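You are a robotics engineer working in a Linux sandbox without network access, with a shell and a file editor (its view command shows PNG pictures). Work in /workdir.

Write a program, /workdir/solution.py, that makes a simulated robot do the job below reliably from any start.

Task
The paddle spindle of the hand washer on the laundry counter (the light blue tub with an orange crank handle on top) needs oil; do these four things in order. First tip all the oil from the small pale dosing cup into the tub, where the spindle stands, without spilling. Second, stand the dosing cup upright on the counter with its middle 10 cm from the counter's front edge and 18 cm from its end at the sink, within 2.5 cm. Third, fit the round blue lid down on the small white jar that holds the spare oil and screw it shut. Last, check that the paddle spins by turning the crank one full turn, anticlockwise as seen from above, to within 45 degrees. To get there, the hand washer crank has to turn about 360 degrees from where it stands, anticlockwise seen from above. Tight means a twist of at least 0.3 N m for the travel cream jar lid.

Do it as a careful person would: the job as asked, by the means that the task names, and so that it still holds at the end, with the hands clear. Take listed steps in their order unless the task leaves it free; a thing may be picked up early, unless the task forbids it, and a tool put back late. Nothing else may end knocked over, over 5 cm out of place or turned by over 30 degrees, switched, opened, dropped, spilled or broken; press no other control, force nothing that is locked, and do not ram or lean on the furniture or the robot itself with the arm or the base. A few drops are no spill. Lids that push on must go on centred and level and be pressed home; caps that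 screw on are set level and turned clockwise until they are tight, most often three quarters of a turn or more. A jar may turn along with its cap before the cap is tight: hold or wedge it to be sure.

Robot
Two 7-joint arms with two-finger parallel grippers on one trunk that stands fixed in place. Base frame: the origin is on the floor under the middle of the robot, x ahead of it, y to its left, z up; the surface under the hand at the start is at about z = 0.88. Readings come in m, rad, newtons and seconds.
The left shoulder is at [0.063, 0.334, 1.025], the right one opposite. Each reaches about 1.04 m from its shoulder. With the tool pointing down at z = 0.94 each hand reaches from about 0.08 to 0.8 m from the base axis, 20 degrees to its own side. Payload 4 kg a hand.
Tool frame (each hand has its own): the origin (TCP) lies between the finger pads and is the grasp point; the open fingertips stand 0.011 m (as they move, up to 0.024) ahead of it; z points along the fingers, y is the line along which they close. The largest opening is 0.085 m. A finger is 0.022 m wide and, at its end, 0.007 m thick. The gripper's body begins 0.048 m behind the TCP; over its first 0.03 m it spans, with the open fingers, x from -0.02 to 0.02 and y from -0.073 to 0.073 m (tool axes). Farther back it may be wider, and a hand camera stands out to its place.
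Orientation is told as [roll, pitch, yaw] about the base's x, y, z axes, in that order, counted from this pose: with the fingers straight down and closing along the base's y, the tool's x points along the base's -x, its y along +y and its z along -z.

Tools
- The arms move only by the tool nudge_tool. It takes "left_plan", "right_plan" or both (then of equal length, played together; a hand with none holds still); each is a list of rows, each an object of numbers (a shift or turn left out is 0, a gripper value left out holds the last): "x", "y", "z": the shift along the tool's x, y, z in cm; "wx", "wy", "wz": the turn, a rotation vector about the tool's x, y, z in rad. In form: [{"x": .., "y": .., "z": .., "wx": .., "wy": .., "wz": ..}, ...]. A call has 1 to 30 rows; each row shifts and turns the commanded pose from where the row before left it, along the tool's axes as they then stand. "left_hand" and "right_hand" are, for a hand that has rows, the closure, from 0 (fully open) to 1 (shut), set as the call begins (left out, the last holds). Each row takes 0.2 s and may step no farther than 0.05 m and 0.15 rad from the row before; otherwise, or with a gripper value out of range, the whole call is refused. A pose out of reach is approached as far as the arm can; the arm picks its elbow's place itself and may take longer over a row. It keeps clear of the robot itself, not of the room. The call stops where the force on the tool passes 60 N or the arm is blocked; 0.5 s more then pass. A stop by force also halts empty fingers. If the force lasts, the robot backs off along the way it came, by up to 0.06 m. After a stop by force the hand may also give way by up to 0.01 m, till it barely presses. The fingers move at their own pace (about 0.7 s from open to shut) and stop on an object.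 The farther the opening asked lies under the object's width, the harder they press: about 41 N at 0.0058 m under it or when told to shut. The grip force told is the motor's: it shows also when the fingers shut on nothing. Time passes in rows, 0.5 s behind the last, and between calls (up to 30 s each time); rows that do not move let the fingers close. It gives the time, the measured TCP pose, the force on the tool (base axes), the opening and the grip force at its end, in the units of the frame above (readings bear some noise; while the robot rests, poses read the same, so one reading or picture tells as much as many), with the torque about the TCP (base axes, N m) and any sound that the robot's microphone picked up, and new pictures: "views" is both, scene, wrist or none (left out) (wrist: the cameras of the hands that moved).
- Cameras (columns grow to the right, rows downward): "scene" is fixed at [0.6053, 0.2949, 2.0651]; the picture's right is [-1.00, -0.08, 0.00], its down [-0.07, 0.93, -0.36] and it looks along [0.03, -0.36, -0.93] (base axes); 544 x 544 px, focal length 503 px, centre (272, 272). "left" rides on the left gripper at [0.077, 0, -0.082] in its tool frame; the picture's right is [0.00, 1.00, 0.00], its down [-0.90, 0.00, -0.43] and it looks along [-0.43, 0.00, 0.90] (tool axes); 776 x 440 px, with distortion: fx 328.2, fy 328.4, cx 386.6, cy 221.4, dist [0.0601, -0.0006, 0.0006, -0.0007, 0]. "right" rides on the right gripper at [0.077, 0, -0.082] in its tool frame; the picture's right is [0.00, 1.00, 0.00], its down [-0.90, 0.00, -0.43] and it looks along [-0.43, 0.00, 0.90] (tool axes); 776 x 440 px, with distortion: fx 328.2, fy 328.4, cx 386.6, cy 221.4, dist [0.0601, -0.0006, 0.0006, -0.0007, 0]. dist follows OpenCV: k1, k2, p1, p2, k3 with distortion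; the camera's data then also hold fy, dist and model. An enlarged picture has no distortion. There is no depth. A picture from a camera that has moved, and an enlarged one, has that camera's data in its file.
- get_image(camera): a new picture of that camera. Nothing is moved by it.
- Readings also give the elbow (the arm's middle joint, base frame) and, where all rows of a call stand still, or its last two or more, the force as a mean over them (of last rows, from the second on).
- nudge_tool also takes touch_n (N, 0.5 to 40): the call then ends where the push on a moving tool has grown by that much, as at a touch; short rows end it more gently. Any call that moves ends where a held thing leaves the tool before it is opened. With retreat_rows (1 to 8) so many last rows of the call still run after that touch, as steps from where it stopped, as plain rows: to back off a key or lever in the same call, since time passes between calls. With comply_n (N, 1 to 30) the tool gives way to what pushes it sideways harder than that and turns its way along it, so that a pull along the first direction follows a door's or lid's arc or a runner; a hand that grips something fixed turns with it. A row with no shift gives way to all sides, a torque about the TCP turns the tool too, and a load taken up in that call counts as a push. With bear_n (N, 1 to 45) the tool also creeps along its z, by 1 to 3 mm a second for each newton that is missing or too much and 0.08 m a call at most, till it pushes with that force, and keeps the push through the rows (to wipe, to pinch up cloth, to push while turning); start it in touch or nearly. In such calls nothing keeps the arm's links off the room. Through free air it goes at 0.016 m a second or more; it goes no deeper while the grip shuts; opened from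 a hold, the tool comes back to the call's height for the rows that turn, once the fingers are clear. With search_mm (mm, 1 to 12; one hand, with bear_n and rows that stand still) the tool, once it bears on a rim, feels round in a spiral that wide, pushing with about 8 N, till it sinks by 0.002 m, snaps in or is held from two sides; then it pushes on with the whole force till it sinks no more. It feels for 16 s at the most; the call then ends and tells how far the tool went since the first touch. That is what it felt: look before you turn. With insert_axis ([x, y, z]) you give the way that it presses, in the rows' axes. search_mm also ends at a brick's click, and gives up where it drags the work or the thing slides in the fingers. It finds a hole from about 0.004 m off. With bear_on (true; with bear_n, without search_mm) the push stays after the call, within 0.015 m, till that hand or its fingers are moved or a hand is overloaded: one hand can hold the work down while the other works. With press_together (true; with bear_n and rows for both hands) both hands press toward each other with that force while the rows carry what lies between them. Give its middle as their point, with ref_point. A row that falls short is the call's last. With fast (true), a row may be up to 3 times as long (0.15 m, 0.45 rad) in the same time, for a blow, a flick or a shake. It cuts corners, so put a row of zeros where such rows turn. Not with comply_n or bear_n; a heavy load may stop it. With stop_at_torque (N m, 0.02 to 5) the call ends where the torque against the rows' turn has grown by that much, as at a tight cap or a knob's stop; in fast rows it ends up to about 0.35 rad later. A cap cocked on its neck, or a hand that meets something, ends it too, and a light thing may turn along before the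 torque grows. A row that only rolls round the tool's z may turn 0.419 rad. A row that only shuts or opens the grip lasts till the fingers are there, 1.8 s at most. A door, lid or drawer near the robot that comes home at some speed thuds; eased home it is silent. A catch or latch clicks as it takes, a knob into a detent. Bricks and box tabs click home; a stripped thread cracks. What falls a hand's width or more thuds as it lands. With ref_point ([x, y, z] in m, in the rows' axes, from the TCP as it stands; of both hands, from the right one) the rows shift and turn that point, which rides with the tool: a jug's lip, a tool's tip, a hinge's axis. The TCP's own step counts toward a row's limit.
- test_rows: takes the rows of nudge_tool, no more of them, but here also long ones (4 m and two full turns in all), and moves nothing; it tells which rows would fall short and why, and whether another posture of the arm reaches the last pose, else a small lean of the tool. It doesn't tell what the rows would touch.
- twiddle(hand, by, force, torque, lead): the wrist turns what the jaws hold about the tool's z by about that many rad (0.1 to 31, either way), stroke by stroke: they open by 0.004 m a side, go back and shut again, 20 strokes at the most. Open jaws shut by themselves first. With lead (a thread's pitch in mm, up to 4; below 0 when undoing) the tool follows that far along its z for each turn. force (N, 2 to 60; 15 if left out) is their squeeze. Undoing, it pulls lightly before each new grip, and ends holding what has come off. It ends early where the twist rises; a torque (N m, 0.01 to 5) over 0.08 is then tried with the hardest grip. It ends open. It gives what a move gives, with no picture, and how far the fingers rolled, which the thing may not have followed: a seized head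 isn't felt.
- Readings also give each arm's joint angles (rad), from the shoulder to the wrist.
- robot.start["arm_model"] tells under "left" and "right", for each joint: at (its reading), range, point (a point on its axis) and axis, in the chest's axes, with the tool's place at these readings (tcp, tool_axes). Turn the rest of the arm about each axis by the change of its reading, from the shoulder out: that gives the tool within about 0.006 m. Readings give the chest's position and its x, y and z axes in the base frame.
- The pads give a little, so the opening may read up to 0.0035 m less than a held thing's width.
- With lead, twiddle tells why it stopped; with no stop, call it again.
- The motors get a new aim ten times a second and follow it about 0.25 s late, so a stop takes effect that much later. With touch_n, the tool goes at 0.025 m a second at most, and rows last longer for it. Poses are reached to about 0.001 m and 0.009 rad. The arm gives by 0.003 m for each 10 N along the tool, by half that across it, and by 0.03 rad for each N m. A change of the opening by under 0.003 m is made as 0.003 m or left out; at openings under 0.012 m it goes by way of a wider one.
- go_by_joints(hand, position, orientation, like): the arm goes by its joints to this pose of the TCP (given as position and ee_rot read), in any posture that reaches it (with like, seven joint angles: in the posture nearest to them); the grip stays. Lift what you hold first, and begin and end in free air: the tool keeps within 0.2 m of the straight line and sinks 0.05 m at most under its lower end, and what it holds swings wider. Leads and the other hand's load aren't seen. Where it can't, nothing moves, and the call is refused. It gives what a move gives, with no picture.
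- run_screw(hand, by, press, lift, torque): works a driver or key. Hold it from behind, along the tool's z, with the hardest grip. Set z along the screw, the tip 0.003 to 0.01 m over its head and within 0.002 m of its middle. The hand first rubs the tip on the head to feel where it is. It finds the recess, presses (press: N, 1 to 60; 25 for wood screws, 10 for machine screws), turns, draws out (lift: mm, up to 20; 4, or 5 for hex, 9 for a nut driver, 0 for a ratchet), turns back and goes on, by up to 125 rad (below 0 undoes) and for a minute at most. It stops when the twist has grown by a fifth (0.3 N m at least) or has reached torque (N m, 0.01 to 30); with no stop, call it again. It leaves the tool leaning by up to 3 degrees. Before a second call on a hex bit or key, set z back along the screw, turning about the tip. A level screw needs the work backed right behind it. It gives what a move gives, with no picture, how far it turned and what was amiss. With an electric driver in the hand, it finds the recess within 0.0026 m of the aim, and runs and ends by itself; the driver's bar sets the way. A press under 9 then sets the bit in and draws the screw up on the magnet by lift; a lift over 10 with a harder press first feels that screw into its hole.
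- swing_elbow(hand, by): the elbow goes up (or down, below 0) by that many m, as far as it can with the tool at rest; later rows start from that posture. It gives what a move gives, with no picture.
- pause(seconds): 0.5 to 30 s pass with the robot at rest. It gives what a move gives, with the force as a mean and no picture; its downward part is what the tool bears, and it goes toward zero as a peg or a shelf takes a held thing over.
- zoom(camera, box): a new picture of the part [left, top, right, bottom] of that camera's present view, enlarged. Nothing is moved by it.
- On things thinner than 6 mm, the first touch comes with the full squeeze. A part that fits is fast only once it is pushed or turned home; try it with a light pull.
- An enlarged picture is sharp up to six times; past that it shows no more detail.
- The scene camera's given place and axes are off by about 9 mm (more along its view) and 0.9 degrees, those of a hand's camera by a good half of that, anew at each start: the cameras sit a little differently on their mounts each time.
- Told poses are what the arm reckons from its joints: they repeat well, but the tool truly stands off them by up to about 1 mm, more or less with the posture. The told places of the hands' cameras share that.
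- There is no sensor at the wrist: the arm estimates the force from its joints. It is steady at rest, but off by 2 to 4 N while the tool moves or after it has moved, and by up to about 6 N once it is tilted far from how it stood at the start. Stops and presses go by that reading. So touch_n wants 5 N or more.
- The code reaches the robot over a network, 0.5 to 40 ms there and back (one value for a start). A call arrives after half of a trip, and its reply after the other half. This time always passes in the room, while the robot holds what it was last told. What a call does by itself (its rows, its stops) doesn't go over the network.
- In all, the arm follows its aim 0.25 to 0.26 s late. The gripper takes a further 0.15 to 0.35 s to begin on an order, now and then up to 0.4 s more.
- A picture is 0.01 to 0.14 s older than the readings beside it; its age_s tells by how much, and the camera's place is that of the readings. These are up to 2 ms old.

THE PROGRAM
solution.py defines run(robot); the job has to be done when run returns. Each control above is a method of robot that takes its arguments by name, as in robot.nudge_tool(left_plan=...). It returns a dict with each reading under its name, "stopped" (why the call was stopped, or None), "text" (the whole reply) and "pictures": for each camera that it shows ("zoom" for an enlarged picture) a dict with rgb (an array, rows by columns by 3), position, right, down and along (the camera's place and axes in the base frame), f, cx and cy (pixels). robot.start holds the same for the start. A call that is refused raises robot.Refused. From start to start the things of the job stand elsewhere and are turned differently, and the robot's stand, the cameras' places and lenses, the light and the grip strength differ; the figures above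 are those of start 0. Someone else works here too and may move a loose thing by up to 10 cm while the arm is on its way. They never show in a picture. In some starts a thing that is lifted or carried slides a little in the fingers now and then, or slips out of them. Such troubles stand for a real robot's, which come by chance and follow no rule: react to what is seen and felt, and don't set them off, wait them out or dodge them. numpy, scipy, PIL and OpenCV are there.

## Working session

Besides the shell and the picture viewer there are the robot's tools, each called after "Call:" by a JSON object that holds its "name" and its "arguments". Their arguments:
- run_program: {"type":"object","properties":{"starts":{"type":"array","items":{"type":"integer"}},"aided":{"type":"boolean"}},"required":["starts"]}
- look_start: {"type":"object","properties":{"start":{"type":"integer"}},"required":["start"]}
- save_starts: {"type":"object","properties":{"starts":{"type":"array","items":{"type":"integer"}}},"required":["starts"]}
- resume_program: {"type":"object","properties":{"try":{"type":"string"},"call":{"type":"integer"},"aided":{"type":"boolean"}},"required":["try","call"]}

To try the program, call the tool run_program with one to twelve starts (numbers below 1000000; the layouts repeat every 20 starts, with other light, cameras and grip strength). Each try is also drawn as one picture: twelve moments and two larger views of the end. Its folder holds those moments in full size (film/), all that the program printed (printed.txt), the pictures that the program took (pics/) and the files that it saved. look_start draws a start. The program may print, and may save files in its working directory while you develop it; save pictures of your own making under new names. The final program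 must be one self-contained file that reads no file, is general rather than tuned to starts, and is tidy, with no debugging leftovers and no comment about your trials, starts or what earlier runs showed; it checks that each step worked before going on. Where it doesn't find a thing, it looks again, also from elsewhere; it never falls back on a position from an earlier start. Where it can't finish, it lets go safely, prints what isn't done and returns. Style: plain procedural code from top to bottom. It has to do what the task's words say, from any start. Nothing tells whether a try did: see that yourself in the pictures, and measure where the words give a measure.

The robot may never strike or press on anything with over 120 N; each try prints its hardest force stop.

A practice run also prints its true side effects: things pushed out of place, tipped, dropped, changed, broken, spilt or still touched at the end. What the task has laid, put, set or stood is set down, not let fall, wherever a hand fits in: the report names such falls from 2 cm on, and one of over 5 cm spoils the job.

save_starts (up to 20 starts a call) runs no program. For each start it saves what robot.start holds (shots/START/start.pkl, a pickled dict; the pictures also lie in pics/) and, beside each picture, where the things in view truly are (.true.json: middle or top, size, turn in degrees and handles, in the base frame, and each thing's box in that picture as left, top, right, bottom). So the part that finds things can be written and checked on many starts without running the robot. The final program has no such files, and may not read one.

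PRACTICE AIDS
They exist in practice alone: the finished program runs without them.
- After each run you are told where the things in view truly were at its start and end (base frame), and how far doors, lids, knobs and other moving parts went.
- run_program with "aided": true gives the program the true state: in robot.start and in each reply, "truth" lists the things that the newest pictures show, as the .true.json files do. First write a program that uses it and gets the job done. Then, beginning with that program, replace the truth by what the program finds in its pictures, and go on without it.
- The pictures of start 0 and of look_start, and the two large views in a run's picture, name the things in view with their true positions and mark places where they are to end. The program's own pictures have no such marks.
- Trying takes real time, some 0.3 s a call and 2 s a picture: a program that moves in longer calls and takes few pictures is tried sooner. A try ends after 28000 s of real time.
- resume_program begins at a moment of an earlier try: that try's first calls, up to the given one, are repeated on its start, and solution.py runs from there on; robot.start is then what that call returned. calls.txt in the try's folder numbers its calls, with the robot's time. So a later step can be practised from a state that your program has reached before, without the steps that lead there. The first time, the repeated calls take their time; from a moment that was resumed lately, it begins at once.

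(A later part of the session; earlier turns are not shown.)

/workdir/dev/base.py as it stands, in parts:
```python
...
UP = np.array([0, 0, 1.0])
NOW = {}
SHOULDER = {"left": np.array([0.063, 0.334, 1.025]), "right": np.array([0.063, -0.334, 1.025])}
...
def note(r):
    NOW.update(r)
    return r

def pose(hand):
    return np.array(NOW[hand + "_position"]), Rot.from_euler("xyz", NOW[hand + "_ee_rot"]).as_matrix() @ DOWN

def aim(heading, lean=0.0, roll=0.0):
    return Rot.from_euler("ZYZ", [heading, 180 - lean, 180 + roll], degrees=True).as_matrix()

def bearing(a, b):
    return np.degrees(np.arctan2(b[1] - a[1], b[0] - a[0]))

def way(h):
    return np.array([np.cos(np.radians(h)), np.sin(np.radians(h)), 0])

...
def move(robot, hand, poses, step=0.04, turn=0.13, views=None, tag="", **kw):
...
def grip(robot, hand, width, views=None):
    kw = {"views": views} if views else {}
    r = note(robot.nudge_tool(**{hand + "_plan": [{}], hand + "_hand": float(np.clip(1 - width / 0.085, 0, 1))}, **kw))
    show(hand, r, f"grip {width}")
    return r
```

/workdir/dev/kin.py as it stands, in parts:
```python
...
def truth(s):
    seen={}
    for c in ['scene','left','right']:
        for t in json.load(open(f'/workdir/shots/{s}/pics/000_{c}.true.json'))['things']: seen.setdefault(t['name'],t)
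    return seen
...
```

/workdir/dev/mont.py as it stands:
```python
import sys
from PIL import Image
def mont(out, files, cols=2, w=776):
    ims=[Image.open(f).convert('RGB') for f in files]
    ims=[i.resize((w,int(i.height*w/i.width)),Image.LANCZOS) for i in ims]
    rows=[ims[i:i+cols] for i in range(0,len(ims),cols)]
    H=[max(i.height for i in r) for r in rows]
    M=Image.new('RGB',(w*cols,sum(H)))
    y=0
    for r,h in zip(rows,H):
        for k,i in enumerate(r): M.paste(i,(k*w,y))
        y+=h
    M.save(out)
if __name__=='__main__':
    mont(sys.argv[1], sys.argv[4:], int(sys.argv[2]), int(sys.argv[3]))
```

Call:
{"name": "run_program", "arguments": {"starts": [0], "aided": true}}

```text
start 0: the program ran to its end; ended at 51 s after 27 calls; force stops 0; side effects: none; picture: runs/005_start0/film.png
truly, at the start (base frame, m): dosing cup middle [0.375, -0.196, 0.908], turned -148.0 degrees; hand washer middle [0.714, -0.296, 0.98], turned 69.0 degrees; laundry counter top [0.478, 0.33, 0.88], turned -90.0 degrees; travel cream jar middle [0.38, 0.288, 0.903], turned 10.0 degrees; hand washer crank middle [0.739, -0.306, 1.028], turned to -0.0 degrees (shut 0.0, open 360.0); blue sock middle [0.478, 0.035, 0.883], its own corners [[0.528, 0.111, 0.883], [0.469, 0.134, 0.883], [0.4, -0.032, 0.883], [0.456, -0.079, 0.883]], 100% lying open; scouring sponge middle [0.45, -0.37, 0.896]
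truly, at the end (base frame, m): dosing cup middle [0.375, -0.196, 0.908], turned -148.0 degrees; hand washer middle [0.714, -0.296, 0.98], turned 69.0 degrees; laundry counter top [0.478, 0.33, 0.88], turned -90.0 degrees; travel cream jar middle [0.385, 0.287, 0.903], turned -36.0 degrees; hand washer crank middle [0.739, -0.306, 1.028], turned to -0.0 degrees (shut 0.0, open 360.0); travel cream jar lid middle [0.385, 0.287, 0.925], turned -36.0 degrees; red sock middle [0.586, 0.254, 0.883], its own corners [[0.607, 0.342, 0.883], [0.544, 0.344, 0.883], [0.536, 0.164, 0.883], [0.605, 0.139, 0.883]], 100% lying open; green flannel middle [0.487, 0.503, 0.883], its own corners [[0.625, 0.361, 0.886], [0.631, 0.62, 0.888], [0.367, 0.634, 0.883], [0.359, 0.374, 0.883]], 100% lying open; blue sock middle [0.478, 0.035, 0.883], its own corners [[0.528, 0.111, 0.883], [0.469, 0.134, 0.883], [0.4, -0.032, 0.883], [0.456, -0.079, 0.883]], 100% lying open; top middle laundry counter drawer middle [0.497, 0.33, 0.671], slid to 0.0 (shut 0.0, open 0.38); scouring sponge middle [0.45, -0.37, 0.896]; laundry soap bar middle [0.71, 0.12, 0.893], turned 90.0 degrees; canvas shoe middle [0.75, 0.43, 0.943], turned 98.0 degrees
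truly, parts that move: hand washer crank turns from 0 (shut) to 360 (open) degrees: -0 at the start, -0 to -0 on the way, -0 at the end; top middle laundry counter drawer slides from 0 (shut) to 380 (open) mm: 0 at the start, 0 to 0 on the way, 0 at the end
-0.23, -0.04] w 0.0753 0.1 
[{'name': 'dosing cup', 'centre': [0.375, -0.196, 0.908], 'size': [0.056, 0.056, 0.055], 'yaw': -148.0, 'tilt': 0, 'foot_top_z': [0.88, 0.935]}, {'name': 'hand washer', 'centre': [0.714, -0.296, 0.98], 'size': [0.26, 0.269, 0.2], 'yaw': 69.0, 'tilt': 0, 'foot_top_z': [0.88, 1.08]}, {'name': 'laundry counter', 'top': [0.478, 0.33, 0.88], 'size': [1.4, 0.24], 'yaw': -90.0}, {'name': 'travel cream jar', 'centre': [0.385, 0.287, 0.903], 'size': [0.056, 0.056, 0.047], 'yaw': -36.0, 'tilt': 0, 'foot_top_z': [0.88, 0.927]}, {'name': 'hand washer crank', 'centre': [0.739, -0.306, 1.028], 'handles': [[0.78, -0.321, 1.123]], 'moves': 'turns', 'axis': [0.0, 0.0, 1.0], 'pivot': [0.721, -0.299, 1.08], 'now': -0.0, 'shut_open': [0.0, 360.0]}, {'name': 'travel cream jar lid', 'centre': [0.385, 0.287, 0.925], 'size': [0.058, 0.057, 0.012], 'yaw': -36.0, 'tilt': 0, 'foot_top_z': [0.919, 0.931]}, {'name': 'red sock', 'centre': [0.586, 0.254, 0.883], 'corners': [[0.544, 0.344, 0.883], [0.536, 0.164, 0.883], [0.605, 0.139, 0.883], [0.602, 0.349, 0.883]], 'top_z': 0.883, 'own_corners': [[0.607, 0.342, 0.883], [0.544, 0.344, 0.883], [0.536, 0.164, 0.883], [0.605, 0.139, 0.883]], 'lies_open': 1.0}, {'name': 'green flannel', 'centre': [0.487, 0.503, 0.883], 'corners': [[0.359, 0.374, 0.883], [0.625, 0.361, 0.886], [0.631, 0.62, 0.888], [0.367, 0.634, 0.883]], 'top_z': 0.888, 'own_corners': [[0.625, 0.361, 0.886], [0.631, 0.62, 0.888], [0.367, 0.634, 0.883], [0.359, 0.374, 0.883]], 'lies_open': 1.0}, {'name': 'blue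 sock', 'centre': [0.478, 0.035, 0.883], 'corners': [[0.4, -0.032, 0.883], [0.456, -0.079, 0.883], [0.525, 0.119, 0.883], [0.469, 0.134, 0.883]], 'top_z': 0.884, 'own_corners': [[0.528, 0.111, 0.883], [0.469, 0.134, 0.883], [0.4, -0.032, 0.883], [0.456, -0.079, 0.883]], 'lies_open': 1.0}, {'name': 'top middle laundry counter drawer', 'centre': [0.497, 0.33, 0.671], 'handles': [[0.316, 0.33, 0.749]], 'moves': 'slides', 'axis': [-1.0, 0.0, 0.0], 'now': 0.0, 'shut_open': [0.0, 0.38]}, {'name': 'scouring sponge', 'centre': [0.45, -0.37, 0.896], 'corners': [[0.421, -0.326, 0.896], [0.421, -0.414, 0.896], [0.479, -0.414, 0.896], [0.478, -0.325, 0.896]], 'top_z': 0.912}, {'name': 'laundry soap bar', 'centre': [0.71, 0.12, 0.893], 'size': [0.08, 0.052, 0.026], 'yaw': 90.0, 'tilt': 0, 'foot_top_z': [0.88, 0.906]}, {'name': 'canvas shoe', 'centre': [0.75, 0.43, 0.943], 'size': [0.298, 0.122, 0.126], 'yaw': 98.0, 'tilt': 0, 'foot_top_z': [0.88, 1.006]}]
```

```bash
cd /workdir/runs/005_start0; head -n -1 printed.txt | sed -e 's/travel cream //g' -e 's/q \[[^]]*\] elb [0-9.]*//' | cut -c1-260; python3 /workdir/dev/mont.py /workdir/pics/a.png 3 500 $(ls pics/*left.png | sed -n '2,6p;$p')
```

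```text
 err 0.5mm 0.3deg right t 2.4 p [0.2997, -0.3003, 1.2198]  F [2.0, -0.3, 0.7] M [-0.2, 0.42, -0.02] w 0.0853 0.1 
 err 1.0mm 0.3deg left t 7.3 p [0.4799, 0.0994, 1.2008]  F [-0.4, 1.3, 1.5] M [-0.02, -0.03, -0.03] w 0.0853 0.3 
 err 1.1mm 0.2deg left t 9.5 p [0.6308, 0.0092, 0.9601]  F [0.5, -0.5, 1.1] M [0.1, 0.06, 0.02] w 0.0725 0.4 
 err 0.3mm 0.6deg left t 10.6 p [0.6299, 0.0097, 0.9051]  F [-0.5, -0.2, 0.9] M [0.01, -0.18, 0.04] w 0.0725 0.0 
 err 11.9mm 0.4deg left t 12.7 p [0.6291, 0.0098, 0.8969]  F [-0.7, 0.8, 2.1] M [0.05, -0.07, 0.0] w 0.0725 0.5 stopped in row 8 (left hand): the force on the tool changed by as much as was asked; the commanded pose now lies on the row's line, as far along as 
 err 1.2mm 0.4deg left t 13.5 p [0.6303, 0.0096, 0.9014]  F [-0.1, -0.5, 1.2] M [0.2, -0.03, 0.03] w 0.0725 0.1 
grip 0.0 left t 15.4 p [0.6302, 0.0097, 0.9022]  F [-0.3, -0.6, 1.3] M [0.22, -0.06, 0.01] w 0.058 40.3 
 err 0.8mm 0.3deg left t 17.3 p [0.6302, 0.0107, 1.0302]  F [0.9, -0.1, -1.4] M [0.09, 0.23, -0.17] w 0.058 40.4 
 err 1.0mm 0.3deg left t 22.8 p [0.3799, 0.2883, 1.009]  F [3.0, -1.0, 0.2] M [0.21, 0.34, -0.04] w 0.058 40.5 
 err 0.7mm 0.3deg left t 23.9 p [0.3796, 0.288, 0.9574]  F [0.8, -0.6, 1.9] M [0.23, 0.09, -0.05] w 0.058 41.2 
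 err 13.1mm 0.3deg left t 28.2 p [0.3798, 0.2877, 0.9431]  F [1.2, 0.5, 3.1] M [0.09, 0.1, -0.01] w 0.058 40.3 stopped in row 18 (left hand): the force on the tool changed by as much as was asked; the commanded pose now lies on the row's line, as far along as 
bear left t 29.7 p [0.38, 0.2879, 0.9429]  F [-0.1, 1.4, 10.0] M [-0.04, 0.14, -0.04] w 0.058 40.8 
turn 0 left t 31.3 p [0.3814, 0.2873, 0.9426]  F [2.2, -0.4, 10.2] M [0.08, 0.26, -0.1] w 0.058 41.0 
     [0.003, 0.0, -1.064] [('jar', [0.382, 0.287, 0.904], -4.0, 0), ('jar lid', [0.382, 0.287, 0.927], -121.0, 0)]
turn 1 left t 32.6 p [0.3815, 0.2871, 0.9423]  F [1.0, 0.5, 9.5] M [-0.03, 0.13, -0.02] w 0.058 40.7 
     [0.003, 0.001, -1.465] [('jar', [0.382, 0.287, 0.903], -6.0, 0), ('jar lid', [0.382, 0.287, 0.927], -144.0, 0)]
turn 2 left t 34.0 p [0.381, 0.2878, 0.9421]  F [-0.9, 0.5, 8.0] M [-0.01, -0.06, -0.07] w 0.058 40.4 
     [0.0, 0.0, -1.861] [('jar', [0.381, 0.287, 0.903], -10.0, 0), ('jar lid', [0.381, 0.287, 0.927], -167.0, 0)]
turn 3 left t 35.3 p [0.3815, 0.2879, 0.9419]  F [1.9, -0.1, 8.0] M [0.02, 0.2, -0.03] w 0.058 40.9 
     [0.004, 0.004, -2.262] [('jar', [0.382, 0.287, 0.903], -13.0, 0), ('jar lid', [0.382, 0.287, 0.927], 170.0, 0)]
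turn 4 left t 36.7 p [0.3817, 0.2875, 0.9417]  F [2.6, -0.1, 8.2] M [0.16, 0.1, 0.04] w 0.058 40.7 
     [0.002, 0.002, -2.662] [('jar', [0.382, 0.287, 0.903], -14.0, 0), ('jar lid', [0.382, 0.287, 0.926], 147.0, 0)]
turn 5 left t 38.0 p [0.3818, 0.2874, 0.9414]  F [1.0, -0.3, 9.1] M [0.1, -0.11, -0.03] w 0.058 41.2 
     [-0.001, 0.002, -3.062] [('jar', [0.382, 0.287, 0.903], -15.0, 0), ('jar lid', [0.382, 0.287, 0.926], 124.0, 0)]
turn 6 left t 39.4 p [0.382, 0.2875, 0.941]  F [-3.0, 0.1, 29.5] M [0.1, 0.26, 0.17] w 0.058 40.4 
     [0.002, 0.005, 2.824] [('jar', [0.382, 0.287, 0.903], -15.0, 0), ('jar lid', [0.382, 0.287, 0.926], 101.0, 0)]
turn 7 left t 40.8 p [0.3819, 0.2872, 0.9408]  F [-3.4, -1.0, 28.1] M [0.4, 0.19, 0.0] w 0.058 40.5 
     [0.0, 0.007, 2.423] [('jar', [0.382, 0.287, 0.903], -16.0, 0), ('jar lid', [0.382, 0.287, 0.926], 78.0, 0)]
turn 8 left t 42.1 p [0.3821, 0.2871, 0.9406]  F [-3.7, -0.1, 31.3] M [-0.07, 0.19, 0.09] w 0.058 40.7 
     [-0.002, 0.003, 2.018] [('jar', [0.383, 0.287, 0.903], -16.0, 0), ('jar lid', [0.383, 0.287, 0.925], 55.0, 0)]
turn 9 left t 43.5 p [0.3822, 0.2871, 0.9403]  F [-3.0, -0.1, 30.3] M [0.12, 0.17, 0.06] w 0.058 40.7 
     [-0.002, 0.004, 1.623] [('jar', [0.383, 0.287, 0.903], -16.0, 0), ('jar lid', [0.383, 0.287, 0.925], 33.0, 0)]
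turn 10 left t 44.8 p [0.3825, 0.2869, 0.9401]  F [-2.5, 0.2, 31.0] M [0.02, 0.31, 0.11] w 0.058 40.6 
     [-0.003, -0.002, 1.222] [('jar', [0.383, 0.287, 0.903], -17.0, 0), ('jar lid', [0.383, 0.287, 0.925], 10.0, 0)]
turn 11 left t 46.2 p [0.3825, 0.287, 0.9399]  F [-4.3, 0.1, 28.3] M [0.09, -0.06, 0.19] w 0.058 40.7 
     [-0.005, -0.005, 0.826] [('jar', [0.383, 0.287, 0.903], -17.0, 0), ('jar lid', [0.383, 0.287, 0.925], -13.0, 0)]
turn 12 left t 47.9 p [0.3834, 0.2873, 0.9397]  F [-0.3, 0.4, 27.1] M [0.08, 0.11, 0.21] w 0.058 41.2 
     [-0.005, -0.012, 0.428] [('jar', [0.385, 0.287, 0.903], -36.0, 0), ('jar lid', [0.385, 0.287, 0.925], -36.0, 0)]
grip 0.075 left t 49.8 p [0.3835, 0.2873, 0.9399]  F [0.5, 0.9, -0.3] M [-0.06, -0.01, 0.07] w 0.0753 0.0 
 err 13.3mm 1.0deg left t 50.7 p [0.3807, 0.2876, 0.9869]  F [-0.8, -0.4, 0.7] M [0.1, -0.23, -0.04] w 0.0753 0.1 
```

View /workdir/pics/a.png

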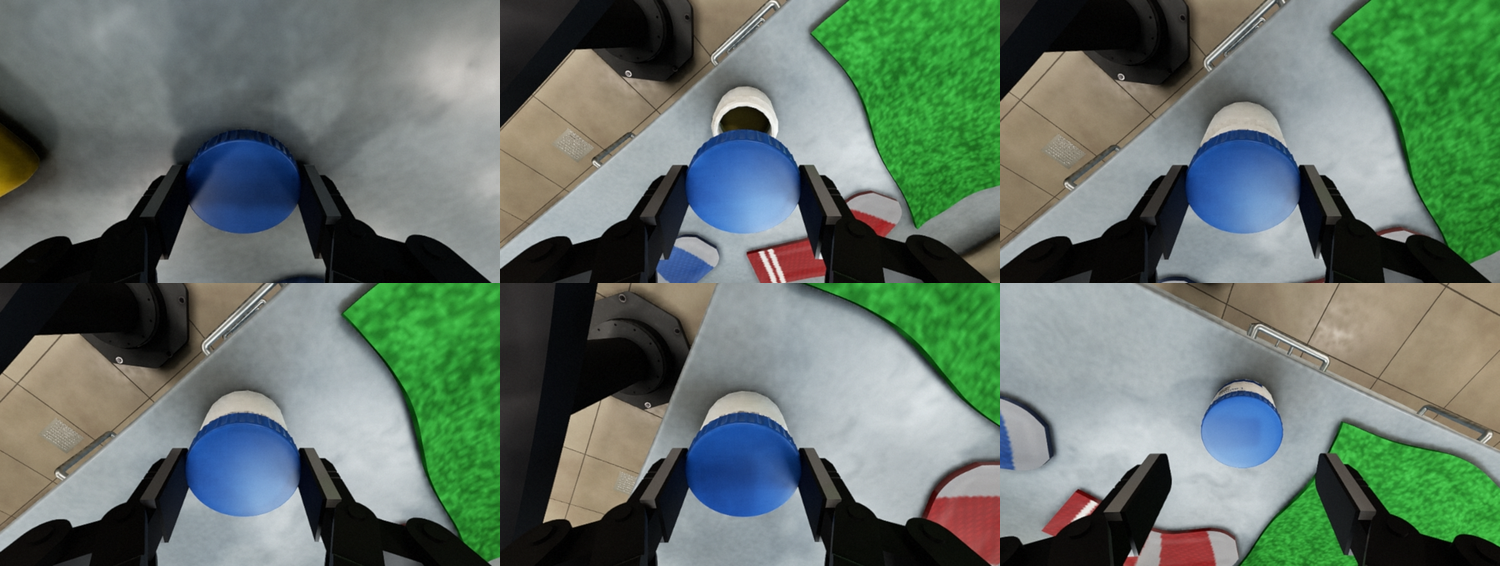

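```bash
cd /workdir && cat > dev/e4.py <<'EOF'
def tr(r): print("    ", [(t["name"][-7:], t["centre"], t.get("yaw"), t.get("tilt"), t.get("now")) for t in r["truth"] if "jar" in t["name"] or "washer" in t["name"]])
def spin(p, R, c, a):
    Q = Rot.from_euler("z", a, degrees=True).as_matrix()
    return c + Q @ (p - c), Q @ R
def run(robot):
    note(robot.start)
    T = {t["name"]: t for t in robot.start["truth"]}
    jar = np.array(T["travel cream jar"]["centre"]); jar[2] = .88
    piv = np.array(T["hand washer crank"]["pivot"]); han = np.array(T["hand washer crank"]["handles"][0])
    h = bearing(SHOULDER["right"], jar)
    p, R = pose("left")
    Rl = aim(h + 180 + 30, 30, 180)
    gl = jar + [0, 0, 0.0455] - 0.018 * Rl[:, 2]
    cam = bearing([0, 0], R[:, 0]); print(cam, h)
    move(robot, "left", [(jar + [0, 0, 0.14], aim(-90, 0)), (jar + [0, 0, 0.14], aim(0, 0)), (gl + [0, 0.06, 0.10], Rl)])
    Rr = aim(h, 62); gr = jar - 0.008 * way(h) + [0, 0, 0.022]
    move(robot, "right", [([0.35, -0.2, 1.2], aim(30, 0)), (gr + [0, 0, 0.16] - 0.06 * way(h), Rr), (gr + [0, 0, 0.02] - 0.06 * way(h), Rr)])
    move(robot, "right", [(gr, Rr)], step=0.015, views="wrist")
    grip(robot, "right", 0.0)
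    move(robot, "left", [(gl - 0.04 * Rl[:, 2], Rl), (gl, Rl)], step=0.015, views="both", left_hand=0.15)
    tr(grip(robot, "left", 0.0, views="both"))
    robot.zoom(camera="right", box=[238, 200, 538, 440])
    for k in range(14):
        p, R = pose("left")
        r = move(robot, "left", [spin(p, R, jar, -1.5)], turn=0.007, views="wrist" if k % 3 == 0 else None, tag=f"k{k} yaw {np.degrees(NOW['left_ee_rot'][2]):.1f}")
        print("     R", NOW["right_moment"], NOW["right_ft_force"])
        if k % 3 == 0: tr(r)
        if abs(NOW["left_moment"][2]) > 1.6: break
    grip(robot, "left", 0.075)
    p, R = pose("left")
    move(robot, "left", [(p - 0.05 * R[:, 2], R), (p + [0, 0.1, 0.2], R)])
    grip(robot, "right", 0.085)
    tr(move(robot, "right", [(gr + [0, 0, 0.03] - 0.06 * way(h), Rr), (gr + [0, 0, 0.25] - 0.06 * way(h), Rr)], views="both"))
    h = bearing(SHOULDER["right"], piv); R = aim(h, 45); g = np.array([han[0], han[1], 1.13])
    move(robot, "right", [([0.5, -0.2, 1.25], R), (g + [0, 0, 0.07], R)], right_hand=0.3, views="wrist")
    move(robot, "right", [(g, R)], step=0.02, views="wrist")
    grip(robot, "right", 0.03)
    grip(robot, "right", 0.021, views="wrist")
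    for k in range(8):
        r = move(robot, "right", [(spin(g, R, piv, 45 * k + a)[0], R) for a in range(5, 46, 5)], views="scene"); tr(r)
    grip(robot, "right", 0.06)
    move(robot, "right", [(g + [0, 0, 0.1], R)], views="both")
EOF
cat dev/base.py dev/e4.py > solution.py; tail -3 runs/005_start0/calls.txt
```

```text
25 47.9 s nudge_tool
26 49.8 s nudge_tool
27 50.7 s nudge_tool
```

Call:
{"name": "resume_program", "arguments": {"try": "005_start0", "call": 27, "aided": true}}

```text
start 0: the program ran to its end; ended at 130 s after 40 calls; force stops 0; side effects: none; picture: runs/006_start0/film.png
truly, at the start (base frame, m): dosing cup middle [0.375, -0.196, 0.908], turned -148.0 degrees; hand washer middle [0.714, -0.296, 0.98], turned 69.0 degrees; laundry counter top [0.478, 0.33, 0.88], turned -90.0 degrees; travel cream jar middle [0.38, 0.288, 0.903], turned 10.0 degrees; hand washer crank middle [0.739, -0.306, 1.028], turned to -0.0 degrees (shut 0.0, open 360.0); blue sock middle [0.478, 0.035, 0.883], its own corners [[0.528, 0.111, 0.883], [0.469, 0.134, 0.883], [0.4, -0.032, 0.883], [0.456, -0.079, 0.883]], 100% lying open; scouring sponge middle [0.45, -0.37, 0.896]
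truly, at the end (base frame, m): dosing cup middle [0.375, -0.196, 0.908], turned -148.0 degrees; hand washer middle [0.715, -0.296, 0.98], turned 75.0 degrees; laundry counter top [0.478, 0.33, 0.88], turned -90.0 degrees; travel cream jar middle [0.385, 0.287, 0.903], turned -36.0 degrees; hand washer crank middle [0.74, -0.305, 1.028], turned to -7.1 degrees (shut 0.0, open 360.0); travel cream jar lid middle [0.385, 0.287, 0.925], turned -55.0 degrees; green flannel middle [0.487, 0.503, 0.883], its own corners [[0.625, 0.361, 0.886], [0.631, 0.62, 0.888], [0.367, 0.634, 0.883], [0.359, 0.374, 0.883]], 100% lying open; mould remover spray trigger middle [0.917, -0.05, 1.105], turned to -0.0 degrees (shut 0.0, open 20.0); red sock middle [0.586, 0.254, 0.883], its own corners [[0.607, 0.342, 0.883], [0.544, 0.344, 0.883], [0.536, 0.164, 0.883], [0.605, 0.139, 0.883]], 100% lying open; mould remover spray middle [0.88, -0.05, 1.015], turned -180.0 degrees; canvas shoe middle [0.75, 0.43, 0.943], turned 98.0 degrees; plug middle [0.879, -0.53, 0.873], turned -90.0 degrees; tap spout middle [0.804, -0.75, 1.13], turned to 0.0 degrees (shut 0.0, open 60.0)
truly, parts that move: hand washer crank turns from 0 (shut) to 360 (open) degrees: -0 at the start, -7.4 to 0.4 on the way, -7.1 at the end; top middle laundry counter drawer slides from 0 (shut) to 380 (open) mm: 0 at the start, 0 to 0 on the way, 0 at the end; mould remover spray trigger turns from 0 (shut) to 20 (open) degrees: -0 at the start, -0 to -0 on the way, -0 at the end; tap spout turns from 0 (shut) to 60 (open) degrees: 0 at the start, 0 to 0 on the way, 0 at the end; hot tap turns from 0 (shut) to 85 (open) degrees: 0 at the start, 0 to 0 on the way, 0 at the end
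, -0.28] w 0.0236 19.8 
     [(' washer', [0.627, -0.22, 0.98], 79.0, 0, None), ('eam jar', [0.385, 0.287, 0.903], -36.0, 0, None), ('r crank', [0.653, -0.227, 1.028], None, None, -6.6), ('jar lid', [0.385, 0.287, 0.925], -55.0, 0, None)]
 err 1.5mm 0.6deg right t 118.0 p [0.6623, -0.2755, 1.1301] q [ 0.79  0.25  0.88  1.66 -0.45  0.56  0.34] elb 1.43 F [2.0, 3.5, 1.4] M [-0.17, 0.39, -0.43] w 0.0232 19.3 
     [(' washer', [0.596, -0.25, 0.98], 74.0, 0, None), ('eam jar', [0.385, 0.287, 0.903], -36.0, 0, None), ('r crank', [0.621, -0.259, 1.028], None, None, -6.3), ('jar lid', [0.385, 0.287, 0.925], -55.0, 0, None)]
 err 1.6mm 0.4deg right t 120.4 p [0.6623, -0.3259, 1.1301] q [ 0.61  0.24  0.81  1.68 -0.56  0.58  0.52] elb 1.43 F [-1.1, 4.1, 2.0] M [-0.28, 0.52, -0.27] w 0.0232 19.0 
     [(' washer', [0.598, -0.297, 0.98], 70.0, 0, None), ('eam jar', [0.385, 0.287, 0.903], -36.0, 0, None), ('r crank', [0.622, -0.307, 1.028], None, None, -5.6), ('jar lid', [0.385, 0.287, 0.925], -55.0, 0, None)]
 err 1.5mm 0.4deg right t 122.7 p [0.6977, -0.3587, 1.1299] q [ 0.44  0.32  0.74  1.57 -0.69  0.64  0.66] elb 1.42 F [-4.5, 0.7, 3.0] M [-0.01, 0.51, 0.05] w 0.0232 19.2 
     [(' washer', [0.634, -0.329, 0.98], 69.0, 0, None), ('eam jar', [0.385, 0.287, 0.903], -36.0, 0, None), ('r crank', [0.658, -0.34, 1.028], None, None, -4.6), ('jar lid', [0.385, 0.287, 0.925], -55.0, 0, None)]
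 err 3.3mm 0.3deg right t 125.1 p [0.7485, -0.3593, 1.1299] q [ 0.38  0.46  0.75  1.4  -0.75  0.72  0.64] elb 1.4 F [-3.0, -0.3, 0.9] M [-0.52, 0.35, 0.03] w 0.0232 18.1 
     [(' washer', [0.684, -0.33, 0.98], 69.0, 0, None), ('eam jar', [0.385, 0.287, 0.903], -36.0, 0, None), ('r crank', [0.708, -0.34, 1.028], None, None, -4.6), ('jar lid', [0.385, 0.287, 0.925], -55.0, 0, None)]
 err 1.3mm 0.3deg right t 127.4 p [0.7812, -0.3215, 1.13] q [ 0.43  0.54  0.76  1.27 -0.72  0.75  0.52] elb 1.38 F [1.7, -3.5, 2.4] M [-0.27, 0.54, 0.11] w 0.0232 19.5 
     [(' washer', [0.715, -0.296, 0.98], 75.0, 0, None), ('eam jar', [0.385, 0.287, 0.903], -36.0, 0, None), ('r crank', [0.74, -0.305, 1.028], None, None, -7.4), ('jar lid', [0.385, 0.287, 0.925], -55.0, 0, None)]
grip 0.06 right t 128.8 p [0.7813, -0.3197, 1.1309] q [ 0.43  0.53  0.76  1.29 -0.73  0.73  0.52] elb 1.39 F [0.9, 0.2, 1.9] M [-0.29, 0.65, -0.13] w 0.0601 0.0 
 err 1.6mm 0.5deg right t 129.9 p [0.7794, -0.3214, 1.2286] q [ 0.4   0.54  0.84  0.96 -0.66  1.04  0.37] elb 1.38 F [1.5, 0.1, 0.4] M [-0.24, 0.57, -0.13] w 0.0601 0.1
```

```bash
cd /workdir/runs/006_start0; head -n 58 printed.txt | sed -e "s/(' washer'[^)]*), //" -e "s/('r crank'[^)]*)//" -e 's/, None//g' | cut -c1-210; ls pics/*.png | tr '\n' ' '
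```

```text
-155.99306838401853 62.59242456218159
 err 0.6mm 0.4deg left t 58.8 p [0.385, 0.3555, 1.0411] q [-0.16  0.19  0.43  1.82 -0.52  1.46 -0.89] elb 1.44 F [1.4, -0.8, 0.0] M [0.16, 0.18, -0.05] w 0.0753 0.0 
 err 1.2mm 0.4deg right t 65.2 p [0.3538, 0.2257, 0.9213] q [ 1.12  0.64  0.07  2.16  0.06 -0.74 -0.07] elb 1.36 F [-2.4, 1.0, -0.2] M [-0.25, 0.04, -0.41] w 0.0853 0.1 
 err 0.6mm 0.2deg right t 66.7 p [0.3812, 0.2801, 0.9014] q [ 1.13  0.75  0.06  1.97  0.04 -0.66 -0.07] elb 1.33 F [-2.4, -0.7, 1.0] M [-0.18, -0.01, -0.45] w 0.0853 0.1 
grip 0.0 right t 68.6 p [0.3808, 0.28, 0.9022] q [ 1.14  0.75  0.08  1.97  0.06 -0.66 -0.09] elb 1.33 F [-1.8, -0.7, 1.6] M [-0.19, 0.16, -0.34] w 0.0552 41.1 
 err 0.6mm 0.3deg left t 70.9 p [0.3847, 0.2954, 0.9411] q [-0.08  0.28  0.35  2.08 -0.66  1.12 -0.79] elb 1.43 F [2.1, 0.8, 0.6] M [0.07, 0.4, -0.12] w 0.0719 0.0 
grip 0.0 left t 72.8 p [0.3845, 0.2956, 0.9414] q [-0.08  0.28  0.35  2.08 -0.66  1.12 -0.79] elb 1.43 F [1.7, 0.8, 0.4] M [0.06, 0.37, -0.1] w 0.0567 40.8 
     [('eam jar', [0.385, 0.287, 0.904], -36.0, 0), , ('jar lid', [0.385, 0.287, 0.925], -36.0, 0)]
k0 yaw -87.4 err 0.4mm 0.4deg left t 74.2 p [0.3851, 0.2957, 0.9414] q [-0.08  0.29  0.35  2.07 -0.65  1.13 -0.78] elb 1.43 F [1.1, 0.6, 0.9] M [0.03, 0.43, 0.14] w 0.0567 39.6 
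     R [-0.2, 0.24, -0.61] [-0.6, -0.5, 1.3]
     [('eam jar', [0.385, 0.287, 0.904], -37.0, 0), , ('jar lid', [0.385, 0.287, 0.925], -37.0, 0)]
k1 yaw -88.4 err 0.3mm 0.2deg left t 75.5 p [0.3855, 0.2957, 0.9412] q [-0.09  0.3   0.34  2.06 -0.64  1.14 -0.77] elb 1.43 F [0.5, -0.7, 0.2] M [0.17, 0.43, 0.05] w 0.0567 39.8 
     R [-0.18, 0.23, -0.58] [-0.2, -0.3, 2.3]
k2 yaw -89.8 err 0.4mm 0.3deg left t 76.9 p [0.3861, 0.2956, 0.9411] q [-0.08  0.3   0.34  2.05 -0.64  1.15 -0.76] elb 1.43 F [-0.1, -1.1, 0.8] M [0.16, 0.41, 0.11] w 0.0567 40.4 
     R [-0.27, 0.36, -0.67] [0.9, -0.3, 2.3]
k3 yaw -90.9 err 0.1mm 0.1deg left t 78.2 p [0.3864, 0.2956, 0.9411] q [-0.08  0.31  0.34  2.03 -0.63  1.16 -0.75] elb 1.42 F [-0.5, -1.2, 0.7] M [0.2, 0.35, 0.12] w 0.0567 40.2 
     R [-0.07, 0.32, -0.68] [0.8, -0.5, 1.6]
     [('eam jar', [0.386, 0.287, 0.904], -37.0, 0), , ('jar lid', [0.386, 0.287, 0.925], -41.0, 0)]
k4 yaw -92.4 err 0.1mm 0.3deg left t 79.6 p [0.3866, 0.2955, 0.9411] q [-0.08  0.32  0.33  2.02 -0.62  1.17 -0.74] elb 1.42 F [-0.2, -0.4, -0.2] M [0.06, 0.39, 0.14] w 0.0567 40.2 
     R [-0.14, 0.27, -0.69] [1.0, -0.6, 1.9]
k5 yaw -93.7 err 0.4mm 0.5deg left t 80.9 p [0.3869, 0.2951, 0.941] q [-0.08  0.33  0.33  2.01 -0.61  1.18 -0.72] elb 1.42 F [-1.0, -0.4, 0.3] M [0.1, 0.33, 0.2] w 0.0567 40.1 
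     R [-0.17, 0.26, -0.78] [0.8, -0.4, 1.1]
k6 yaw -95.6 err 0.1mm 0.4deg left t 82.3 p [0.3871, 0.2951, 0.941] q [-0.08  0.34  0.32  2.   -0.6   1.19 -0.71] elb 1.42 F [-1.0, 0.6, 0.2] M [0.07, 0.33, 0.28] w 0.0567 40.4 
     R [-0.18, 0.28, -0.89] [0.8, 0.0, 0.7]
     [('eam jar', [0.386, 0.287, 0.904], -37.0, 0), , ('jar lid', [0.386, 0.287, 0.925], -46.0, 0)]
k7 yaw -96.8 err 0.7mm 0.2deg left t 83.6 p [0.3879, 0.2952, 0.9413] q [-0.08  0.34  0.32  1.99 -0.6   1.2  -0.7 ] elb 1.42 F [-1.2, 0.3, 0.0] M [0.06, 0.41, 0.32] w 0.0567 40.1 
     R [-0.1, 0.25, -0.79] [1.7, -0.7, 0.4]
k8 yaw -98.1 err 0.2mm 0.1deg left t 85.1 p [0.3881, 0.2953, 0.9413] q [-0.08  0.35  0.31  1.98 -0.58  1.21 -0.69] elb 1.42 F [-0.7, -1.0, 0.7] M [0.23, 0.44, 0.25] w 0.0567 40.1 
     R [-0.15, 0.26, -0.96] [1.5, 0.3, 0.5]
k9 yaw -99.7 err 0.5mm 0.2deg left t 86.4 p [0.3887, 0.2954, 0.941] q [-0.08  0.36  0.31  1.96 -0.58  1.23 -0.68] elb 1.42 F [-1.8, -1.6, 1.0] M [0.3, 0.31, 0.29] w 0.0567 40.6 
     R [-0.17, 0.23, -1.03] [1.6, 0.5, -0.1]
     [('eam jar', [0.387, 0.287, 0.904], -37.0, 0), , ('jar lid', [0.387, 0.287, 0.925], -50.0, 0)]
k10 yaw -101.2 err 0.1mm 0.4deg left t 87.8 p [0.389, 0.2952, 0.941] q [-0.08  0.36  0.3   1.95 -0.57  1.23 -0.67] elb 1.42 F [-2.8, -0.3, -0.5] M [0.09, 0.34, 0.5] w 0.0567 40.9 
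     R [-0.14, 0.3, -0.93] [1.6, 0.0, 0.4]
k11 yaw -102.4 err 0.1mm 0.2deg left t 89.1 p [0.3892, 0.2952, 0.941] q [-0.08  0.37  0.3   1.94 -0.56  1.24 -0.65] elb 1.42 F [-2.7, -0.1, 0.0] M [0.03, 0.28, 0.49] w 0.0567 40.5 
     R [-0.09, 0.27, -0.9] [1.5, 0.2, 0.4]
k12 yaw -104.1 err 0.3mm 0.3deg left t 90.5 p [0.3893, 0.2948, 0.941] q [-0.08  0.38  0.3   1.93 -0.55  1.25 -0.64] elb 1.41 F [-2.2, -0.2, 0.0] M [-0.05, 0.42, 0.44] w 0.0567 40.6 
     R [-0.07, 0.24, -0.93] [1.4, 0.0, 0.4]
     [('eam jar', [0.387, 0.287, 0.904], -37.0, 0), , ('jar lid', [0.387, 0.287, 0.925], -54.0, 0)]
k13 yaw -105.3 err 0.0mm 0.3deg left t 91.8 p [0.3895, 0.2947, 0.941] q [-0.08  0.38  0.29  1.92 -0.54  1.26 -0.63] elb 1.41 F [-2.0, -0.4, -0.1] M [-0.02, 0.46, 0.4] w 0.0567 40.0 
     R [-0.06, 0.26, -0.96] [1.7, -0.1, 0.2]
grip 0.075 left t 93.0 p [0.3907, 0.295, 0.9411] q [-0.08  0.39  0.29  1.91 -0.54  1.27 -0.62] elb 1.41 F [2.1, -0.2, -0.9] M [-0.05, 0.45, -0.09] w 0.0747 0.0 
 err 1.1mm 0.2deg left t 94.9 p [0.3904, 0.396, 1.1408] q [-0.26  0.3   0.37  1.35 -0.43  1.93 -0.69] elb 1.43 F [1.6, -0.4, -0.3] M [0.12, 0.31, -0.27] w 0.0747 0.1 
grip 0.085 right t 96.2 p [0.3808, 0.2798, 0.9023] q [ 1.14  0.75  0.08  1.97  0.06 -0.66 -0.09] elb 1.33 F [-1.3, -0.8, 0.9] M [-0.02, 0.23, -0.19] w 0.0853 0.0 
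 err 1.6mm 0.4deg right t 99.1 p [0.3534, 0.228, 1.1512] q [ 0.98  0.19 -0.12  1.86  0.16  0.02 -0.13] elb 1.44 F [-1.3, 0.6, 0.3] M [-0.26, 0.17, -0.41] w 0.0853 0.1 
     [('eam jar', [0.385, 0.287, 0.903], -36.0, 0), , ('jar lid', [0.385, 0.287, 0.925], -55.0, 0)]
 err 2.8mm 0.3deg right t 104.0 p [0.7792, -0.3233, 1.2014] q [ 0.38  0.51  0.75  1.07 -0.62  0.93  0.39] elb 1.39 F [1.9, 0.8, 1.2] M [-0.33, 0.54, -0.21] w 0.0601 0.1 
 err 0.5mm 0.1deg right t 106.1 p [0.7801, -0.3205, 1.1301] q [ 0.4   0.52  0.71  1.28 -0.69  0.73  0.5 ] elb 1.39 F [1.1, 0.2, -0.6] M [-0.28, 0.28, -0.08] w 0.0601 0.0 
grip 0.03 right t 107.3 p [0.7801, -0.3204, 1.1301] q [ 0.4   0.52  0.71  1.28 -0.69  0.73  0.5 ] elb 1.39 F [0.9, 0.1, -0.3] M [-0.28, 0.28, -0.08] w 0.0301 0.1 
grip 0.021 right t 108.6 p [0.7802, -0.3205, 1.1302] q [ 0.4   0.52  0.71  1.28 -0.69  0.73  0.5 ] elb 1.39 F [1.0, 0.4, -0.5] M [-0.26, 0.24, -0.09] w 0.0232 19.4 
 err 1.4mm 0.6deg right t 111.0 p [0.7787, -0.2742, 1.13] q [ 0.51  0.53  0.74  1.28 -0.63  0.71  0.41] elb 1.39 F [1.5, -3.8, 2.4] M [-0.24, 0.41, 0.26] w 0.0236 19.9 
     [('eam jar', [0.385, 0.287, 0.903], -36.0, 0), , ('jar lid', [0.385, 0.287, 0.925], -55.0, 0)]
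 err 1.5mm 0.3deg right t 113.3 p [0.7431, -0.2385, 1.1301] q [ 0.67  0.47  0.8   1.4  -0.54  0.65  0.29] elb 1.4 F [3.7, -0.2, -0.3] M [-0.19, 0.16, -0.16] w 0.0236 20.1 
     [('eam jar', [0.385, 0.287, 0.903], -36.0, 0), , ('jar lid', [0.385, 0.287, 0.925], -55.0, 0)]
 err 1.1mm 0.5deg right t 115.7 p [0.695, -0.2407, 1.1302] q [ 0.81  0.36  0.88  1.56 -0.48  0.58  0.27] elb 1.42 F [1.0, 2.0, 1.2] M [-0.21, 0.07, -0.28] w 0.0236 19.8 
     [('eam jar', [0.385, 0.287, 0.903], -36.0, 0), , ('jar lid', [0.385, 0.287, 0.925], -55.0, 0)]
 err 1.5mm 0.6deg right t 118.0 p [0.6623, -0.2755, 1.1301] q [ 0.79  0.25  0.88  1.66 -0.45  0.56  0.34] elb 1.43 F [2.0, 3.5, 1.4] M [-0.17, 0.39, -0.43] w 0.0232 19.3 
     [('eam jar', [0.385, 0.287, 0.903], -36.0, 0), , ('jar lid', [0.385, 0.287, 0.925], -55.0, 0)]
pics/035_left.png pics/042_right.png pics/044_left.png pics/044_scene.png pics/045_left.png pics/045_scene.png pics/046_zoom.png pics/047_left.png pics/050_left.png pics/054_left.png pics/058_left.png pics/062_left.png pics/068_right.png pics/068_scene.png pics/069_right.png pics/070_right.png pics/073_right.png pics/074_scene.png pics/075_scene.png pics/076_scene.png pics/077_scene.png pics/078_scene.png pics/079_scene.png pics/080_scene.png pics/081_scene.png pics/083_right.png pics/083_scene.png 
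```

```bash
cd /workdir; R=runs/006_start0/pics; python3 dev/mont.py pics/a.png 3 500 $R/045_left.png $R/046_zoom.png $R/070_right.png; cat > dev/tri.py <<'EOF'
import json,numpy as np,cv2
def ray(png,u,v):
    c=json.load(open(png.replace('.png','.json')))
    K=np.array([[c['f'],0,c['cx']],[0,c.get('fy',c['f']),c['cy']],[0,0,1]])
    x,y=cv2.undistortPoints(np.array([[[u,v]]],float),K,np.array(c.get('dist',[0]*5),float))[0,0]
    d=np.array(c['along'])+x*np.array(c['right'])+y*np.array(c['down']); return np.array(c['position']),d/np.linalg.norm(d)
def tri(*obs):
    A=0;b=0
    for o in obs:
        p,d=ray(*o); M=np.eye(3)-np.outer(d,d); A=A+M; b=b+M@p
    return np.linalg.solve(A,b).round(3)
d='runs/002_start0/pics/'
print('sill corner',tri((d+'002_right.png',263,410),(d+'003_right.png',306,313),(d+'000_scene.png',166,106)))
print('bottle head',tri((d+'003_right.png',568,258),(d+'000_scene.png',152,277)))
EOF
python3 dev/tri.py
```

```text
sill corner [ 0.887 -0.408  1.198]
bottle head [ 0.88  -0.052  1.123]
```

View /workdir/pics/a.png

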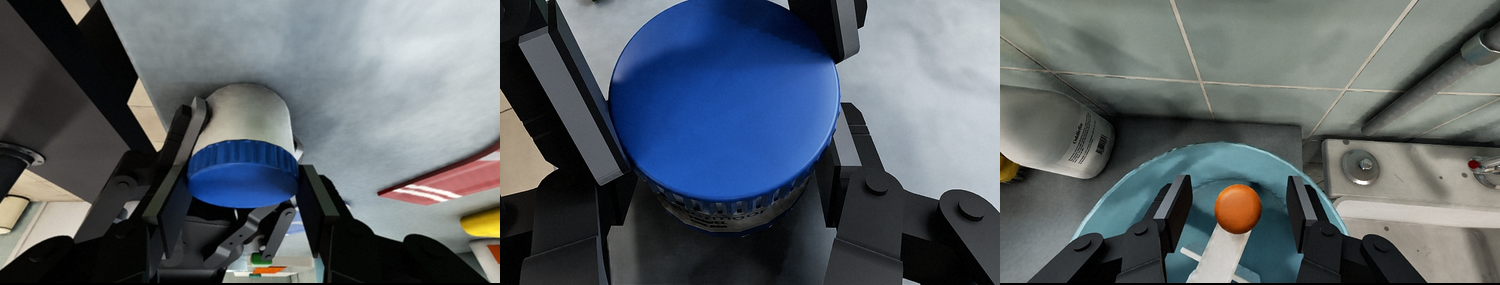

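```bash
cd /workdir && cat > dev/plan.py <<'EOF'

TOP = 0.88
WRIST = 0.3095
HAND = np.array(
    [[0, s * y, z, r] for s in (-1, 1) for y, z, r in ((0.036, 0.006, 0.014), (0.042, -0.018, 0.017), (0.052, -0.042, 0.021), (0.048, -0.07, 0.024))]
    + [[0, 0, -0.075, 0.027], [-0.038, 0, -0.095, 0.027], [0.081, 0, -0.094, 0.023], [0.055, 0.025, -0.15, 0.025], [0.055, -0.025, -0.15, 0.025]]
    + [[0, 0, -z, 0.04] for z in (0.125, 0.155, 0.185, 0.215, 0.245)] + [[0, 0, -0.29, 0.06]])

def clearance(balls, p, R, posts):
    c = p + balls[:, :3] @ R.T
    side = np.linalg.norm(c[:, None, :2] - posts[:, :2], axis=2) - posts[:, 2]
    over = c[:, None, 2] - posts[:, 3]
    return (np.hypot(side.clip(0), over.clip(0)) - balls[:, 3:]).min()

def washer_posts(w):
    c, b, k = w["centre"][:2], way(w["bridge"])[:2], way(w["crank"])[:2]
    return ([[*c, 0.128, 1.047]] + [[*(c + s * b), 0.02, 1.082] for s in np.arange(0, 0.13, 0.015)]
            + [[*(c + s * k), 0.017, 1.098] for s in np.arange(0, 0.07, 0.015)] + [[*(c + 0.063 * k), 0.013, 1.15]])

def span(hand, p, R):
    return np.linalg.norm(p - WRIST * R[:, 2] - SHOULDER[hand])

def free_heading(hand, tcp, lean, posts):
    posts = np.array(posts + [[-0.06, 0, 0.08, 2.0]])
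    radial = bearing(SHOULDER[hand], tcp)
    def cost(off):
        R = aim(radial + off, lean)
        reach = max(0, 0.27 - span(hand, tcp, R), span(hand, tcp + 0.06 * UP, R) - 0.72)
        return abs(off) + 20000 * reach + 4000 * max(0, 0.035 - clearance(HAND, tcp, R, posts))
    off = min(range(-100, 101, 5), key=cost)
    print("heading", radial, off, cost(off), clearance(HAND, tcp, aim(radial + off, lean), posts))
    return radial + off

def spin(p, R, c, a):
    Q = Rot.from_euler("z", a, degrees=True).as_matrix()
    return c + Q @ (p - c), Q @ R

def pour_path(lip, heading, side, lean, rim, axis, steps):
    path = []
    for s in np.linspace(0.02, 1, steps):
        R = aim(heading, lean + s * (88 - lean), side * s * 137)
        u = R @ axis
        low = u * u[2] - UP
        low = low / np.linalg.norm(low)
        level = aim(heading, 0)[:, 1] * side
        k = min(1, s / 0.3)
        path.append((lip - R @ rim - 0.0265 * (k * low + (1 - k) * level), R))
    return path

def plan_pour(w, edge, lean, rim, axis):
    posts = np.array(washer_posts(w) + [[edge + 0.55 + 10, 0, 10, 1.21]])
    balls = np.vstack([HAND, [*(rim - 0.012 * axis), 0.03], [*(rim - 0.04 * axis), 0.027]])
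    tall = posts[1:-1]
    best = (np.inf,)
    for a in range(0, 360, 15):
        spot = w["centre"] * [1, 1, 0] + 0.055 * way(a)
        for off in (-10, 0, 10, 20):
            heading = bearing(SHOULDER["left"], spot) + off
            for side in (-1, 1):
                flow = aim(heading, 0)[:, 1] * side
                ends = [spot + s * flow for s in (0, 0.02)]
                gap = min(min((np.linalg.norm(e[:2] - tall[:, :2], axis=1) - tall[:, 2]).min(), 0.11 - np.linalg.norm(e[:2] - w["centre"][:2])) for e in ends)
                if gap < 0.025:
                    continue
                path = pour_path(spot, heading, side, lean, rim, axis, 8)
                for z in np.arange(1.11, 1.26, 0.01):
                    if all(clearance(balls, p + z * UP, R, posts) > 0.018 for p, R in path):
                        far = max(span("left", p + z * UP, R) for p, R in path)
                        cost = z - 2 * min(gap, 0.035) + 0.0003 * abs(off) + 10 * max(0, far - 0.70)
                        if cost < best[0]:
                            best = (cost, spot + z * UP, heading, side, gap, far, off)
                        break
    print("pour", best)
    return best[1:4]
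EOF
cat > dev/t1.py <<'EOF'
exec(open('/workdir/dev/base.py').read()); exec(open('/workdir/dev/plan.py').read())
from kin import truth
import time
for s in range(20):
    T=truth(s); cup=np.array(T['dosing cup']['centre']); piv=np.array(T['hand washer crank']['pivot']); jar=np.array(T['travel cream jar']['centre']); han=T['hand washer crank']['handles'][0]
    top=T['laundry counter']['top']; goal=np.array([top[0]-.048,top[1]-.57,.91])
    w=dict(centre=piv,crank=bearing(piv,han),bridge=bearing(han,piv)); print('--',s)
    free_heading('left',cup,55,washer_posts(w)+[[*jar[:2],.028,.927]])
    free_heading('right',jar,62,washer_posts(w)+[[*goal[:2],.028,.935]])
    R=aim(0,55); t=time.time(); plan_pour(w,top[0]-.148,55,R.T@(0.025*UP),R.T@UP)
print(time.time()-t)
EOF
cd dev; python3 t1.py | sed -E 's/np.float64//g; s/([0-9]\.[0-9]{3})[0-9]+/\1/g' | paste - - - - | cut -c1-220
```

```text
-- 0	heading -59.515 0 0 0.174	heading 62.994 0 0 0.189	pour ((1.116), array([ 0.721, -0.244,  1.18 ]), (-41.296), -1, (0.031), (0.692), 0)
-- 1	heading -57.281 0 0 0.036	heading 73.308 0 0 0.137	pour ((1.129), array([ 0.624, -0.116,  1.19  ]), (-18.777), -1, (0.033), (0.593), 20)
-- 2	heading -42.246 95 95 0.051	heading 69.422 0 0 0.116	pour ((1.084), array([ 0.586, -0.184,  1.14  ]), (-54.731), 1, (0.029), (0.562), -10)
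-- 3	heading -57.955 -30 30 0.103	heading 64.131 0 0 0.161	pour ((1.11), array([ 0.643, -0.174,  1.18 ]), (-41.213), -1, (0.034), (0.600), 0)
-- 4	heading -29.013 -40 40 0.055	heading 64.317 0 0 0.218	pour ((1.086), array([ 0.628, -0.235,  1.14 ]), (-25.202), -1, (0.029), (0.640), 20)
-- 5	heading -53.626 0 0 0.062	heading 65.511 0 0 0.143	pour ((1.096), array([ 0.626, -0.187,  1.16  ]), (-22.778), 1, (0.034), (0.595), 20)
-- 6	heading -57.835 0 0 0.099	heading 56.126 -20 20 0.072	pour ((1.086), array([ 0.65 , -0.249,  1.14 ]), (-24.804), -1, (0.029), (0.663), 20)
-- 7	heading -46.625 0 0 0.113	heading 65.336 0 0 0.211	pour ((1.096), array([ 0.664, -0.245,  1.16  ]), (-23.928), 1, (0.034), (0.655), 20)
-- 8	heading -26.301 -25 25 0.103	heading 63.080 0 0 0.227	pour ((1.086), array([ 0.603, -0.159,  1.15  ]), (-22.404), 1, (0.035), (0.559), 20)
-- 9	heading -31.212 -10 10 0.050	heading 59.875 0 0 0.169	pour ((1.105), array([ 0.629, -0.205,  1.17  ]), (-53.608), -1, (0.033), (0.604), -10)
-- 10	heading -65.881 0 0 0.129	heading 67.337 0 0 0.182	pour ((1.113), array([ 0.698, -0.167,  1.18  ]), (-48.310), -1, (0.035), (0.632), -10)
-- 11	heading -33.416 50 50 0.060	heading 66.990 0 0 0.152	pour ((1.088), array([ 0.611, -0.226,  1.14 ]), (-25.620), -1, (0.028), (0.623), 20)
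-- 12	heading -40.003 0 0 0.171	heading 65.719 0 0 0.231	pour ((1.124), array([ 0.693, -0.211,  1.19  ]), (-40.903), 1, (0.032), (0.659), 0)
-- 13	heading -48.063 -15 15 0.147	heading 71.027 0 0 0.167	pour ((1.096), array([ 0.627, -0.162,  1.16  ]), (-21.329), 1, (0.034), (0.581), 20)
-- 14	heading -44.894 65 68.858 0.034	heading 63.833 0 0 0.128	pour ((1.099), array([ 0.598, -0.210,  1.15  ]), (-55.482), 1, (0.026), (0.590), -10)
-- 15	heading -21.529 -30 30 0.086	heading 70.537 0 0 0.158	pour ((1.081), array([ 0.613, -0.141,  1.14  ]), (-40.815), -1, (0.029), (0.542), 0)
-- 16	heading -67.750 0 0 0.101	heading 66.440 0 0 0.174	pour ((1.11), array([ 0.598, -0.235,  1.18  ]), (-46.795), -1, (0.035), (0.609), 0)
-- 17	heading -46.242 0 0 0.067	heading 69.247 0 0 0.124	pour ((1.130), array([ 0.678, -0.231,  1.2  ]), (-42.573), 1, (0.034), (0.665), 0)
-- 18	heading -45.000 -65 65 0.042	heading 64.642 0 0 0.180	pour ((1.126), array([ 0.626, -0.206,  1.19  ]), (-23.839), -1, (0.034), (0.644), 20)
-- 19	heading -31.900 -30 30 0.095	heading 72.006 0 0 0.111	pour ((1.105), array([ 0.539, -0.150,  1.17  ]), (-55.483), -1, (0.033), (0.516), -10)
0.067			
```

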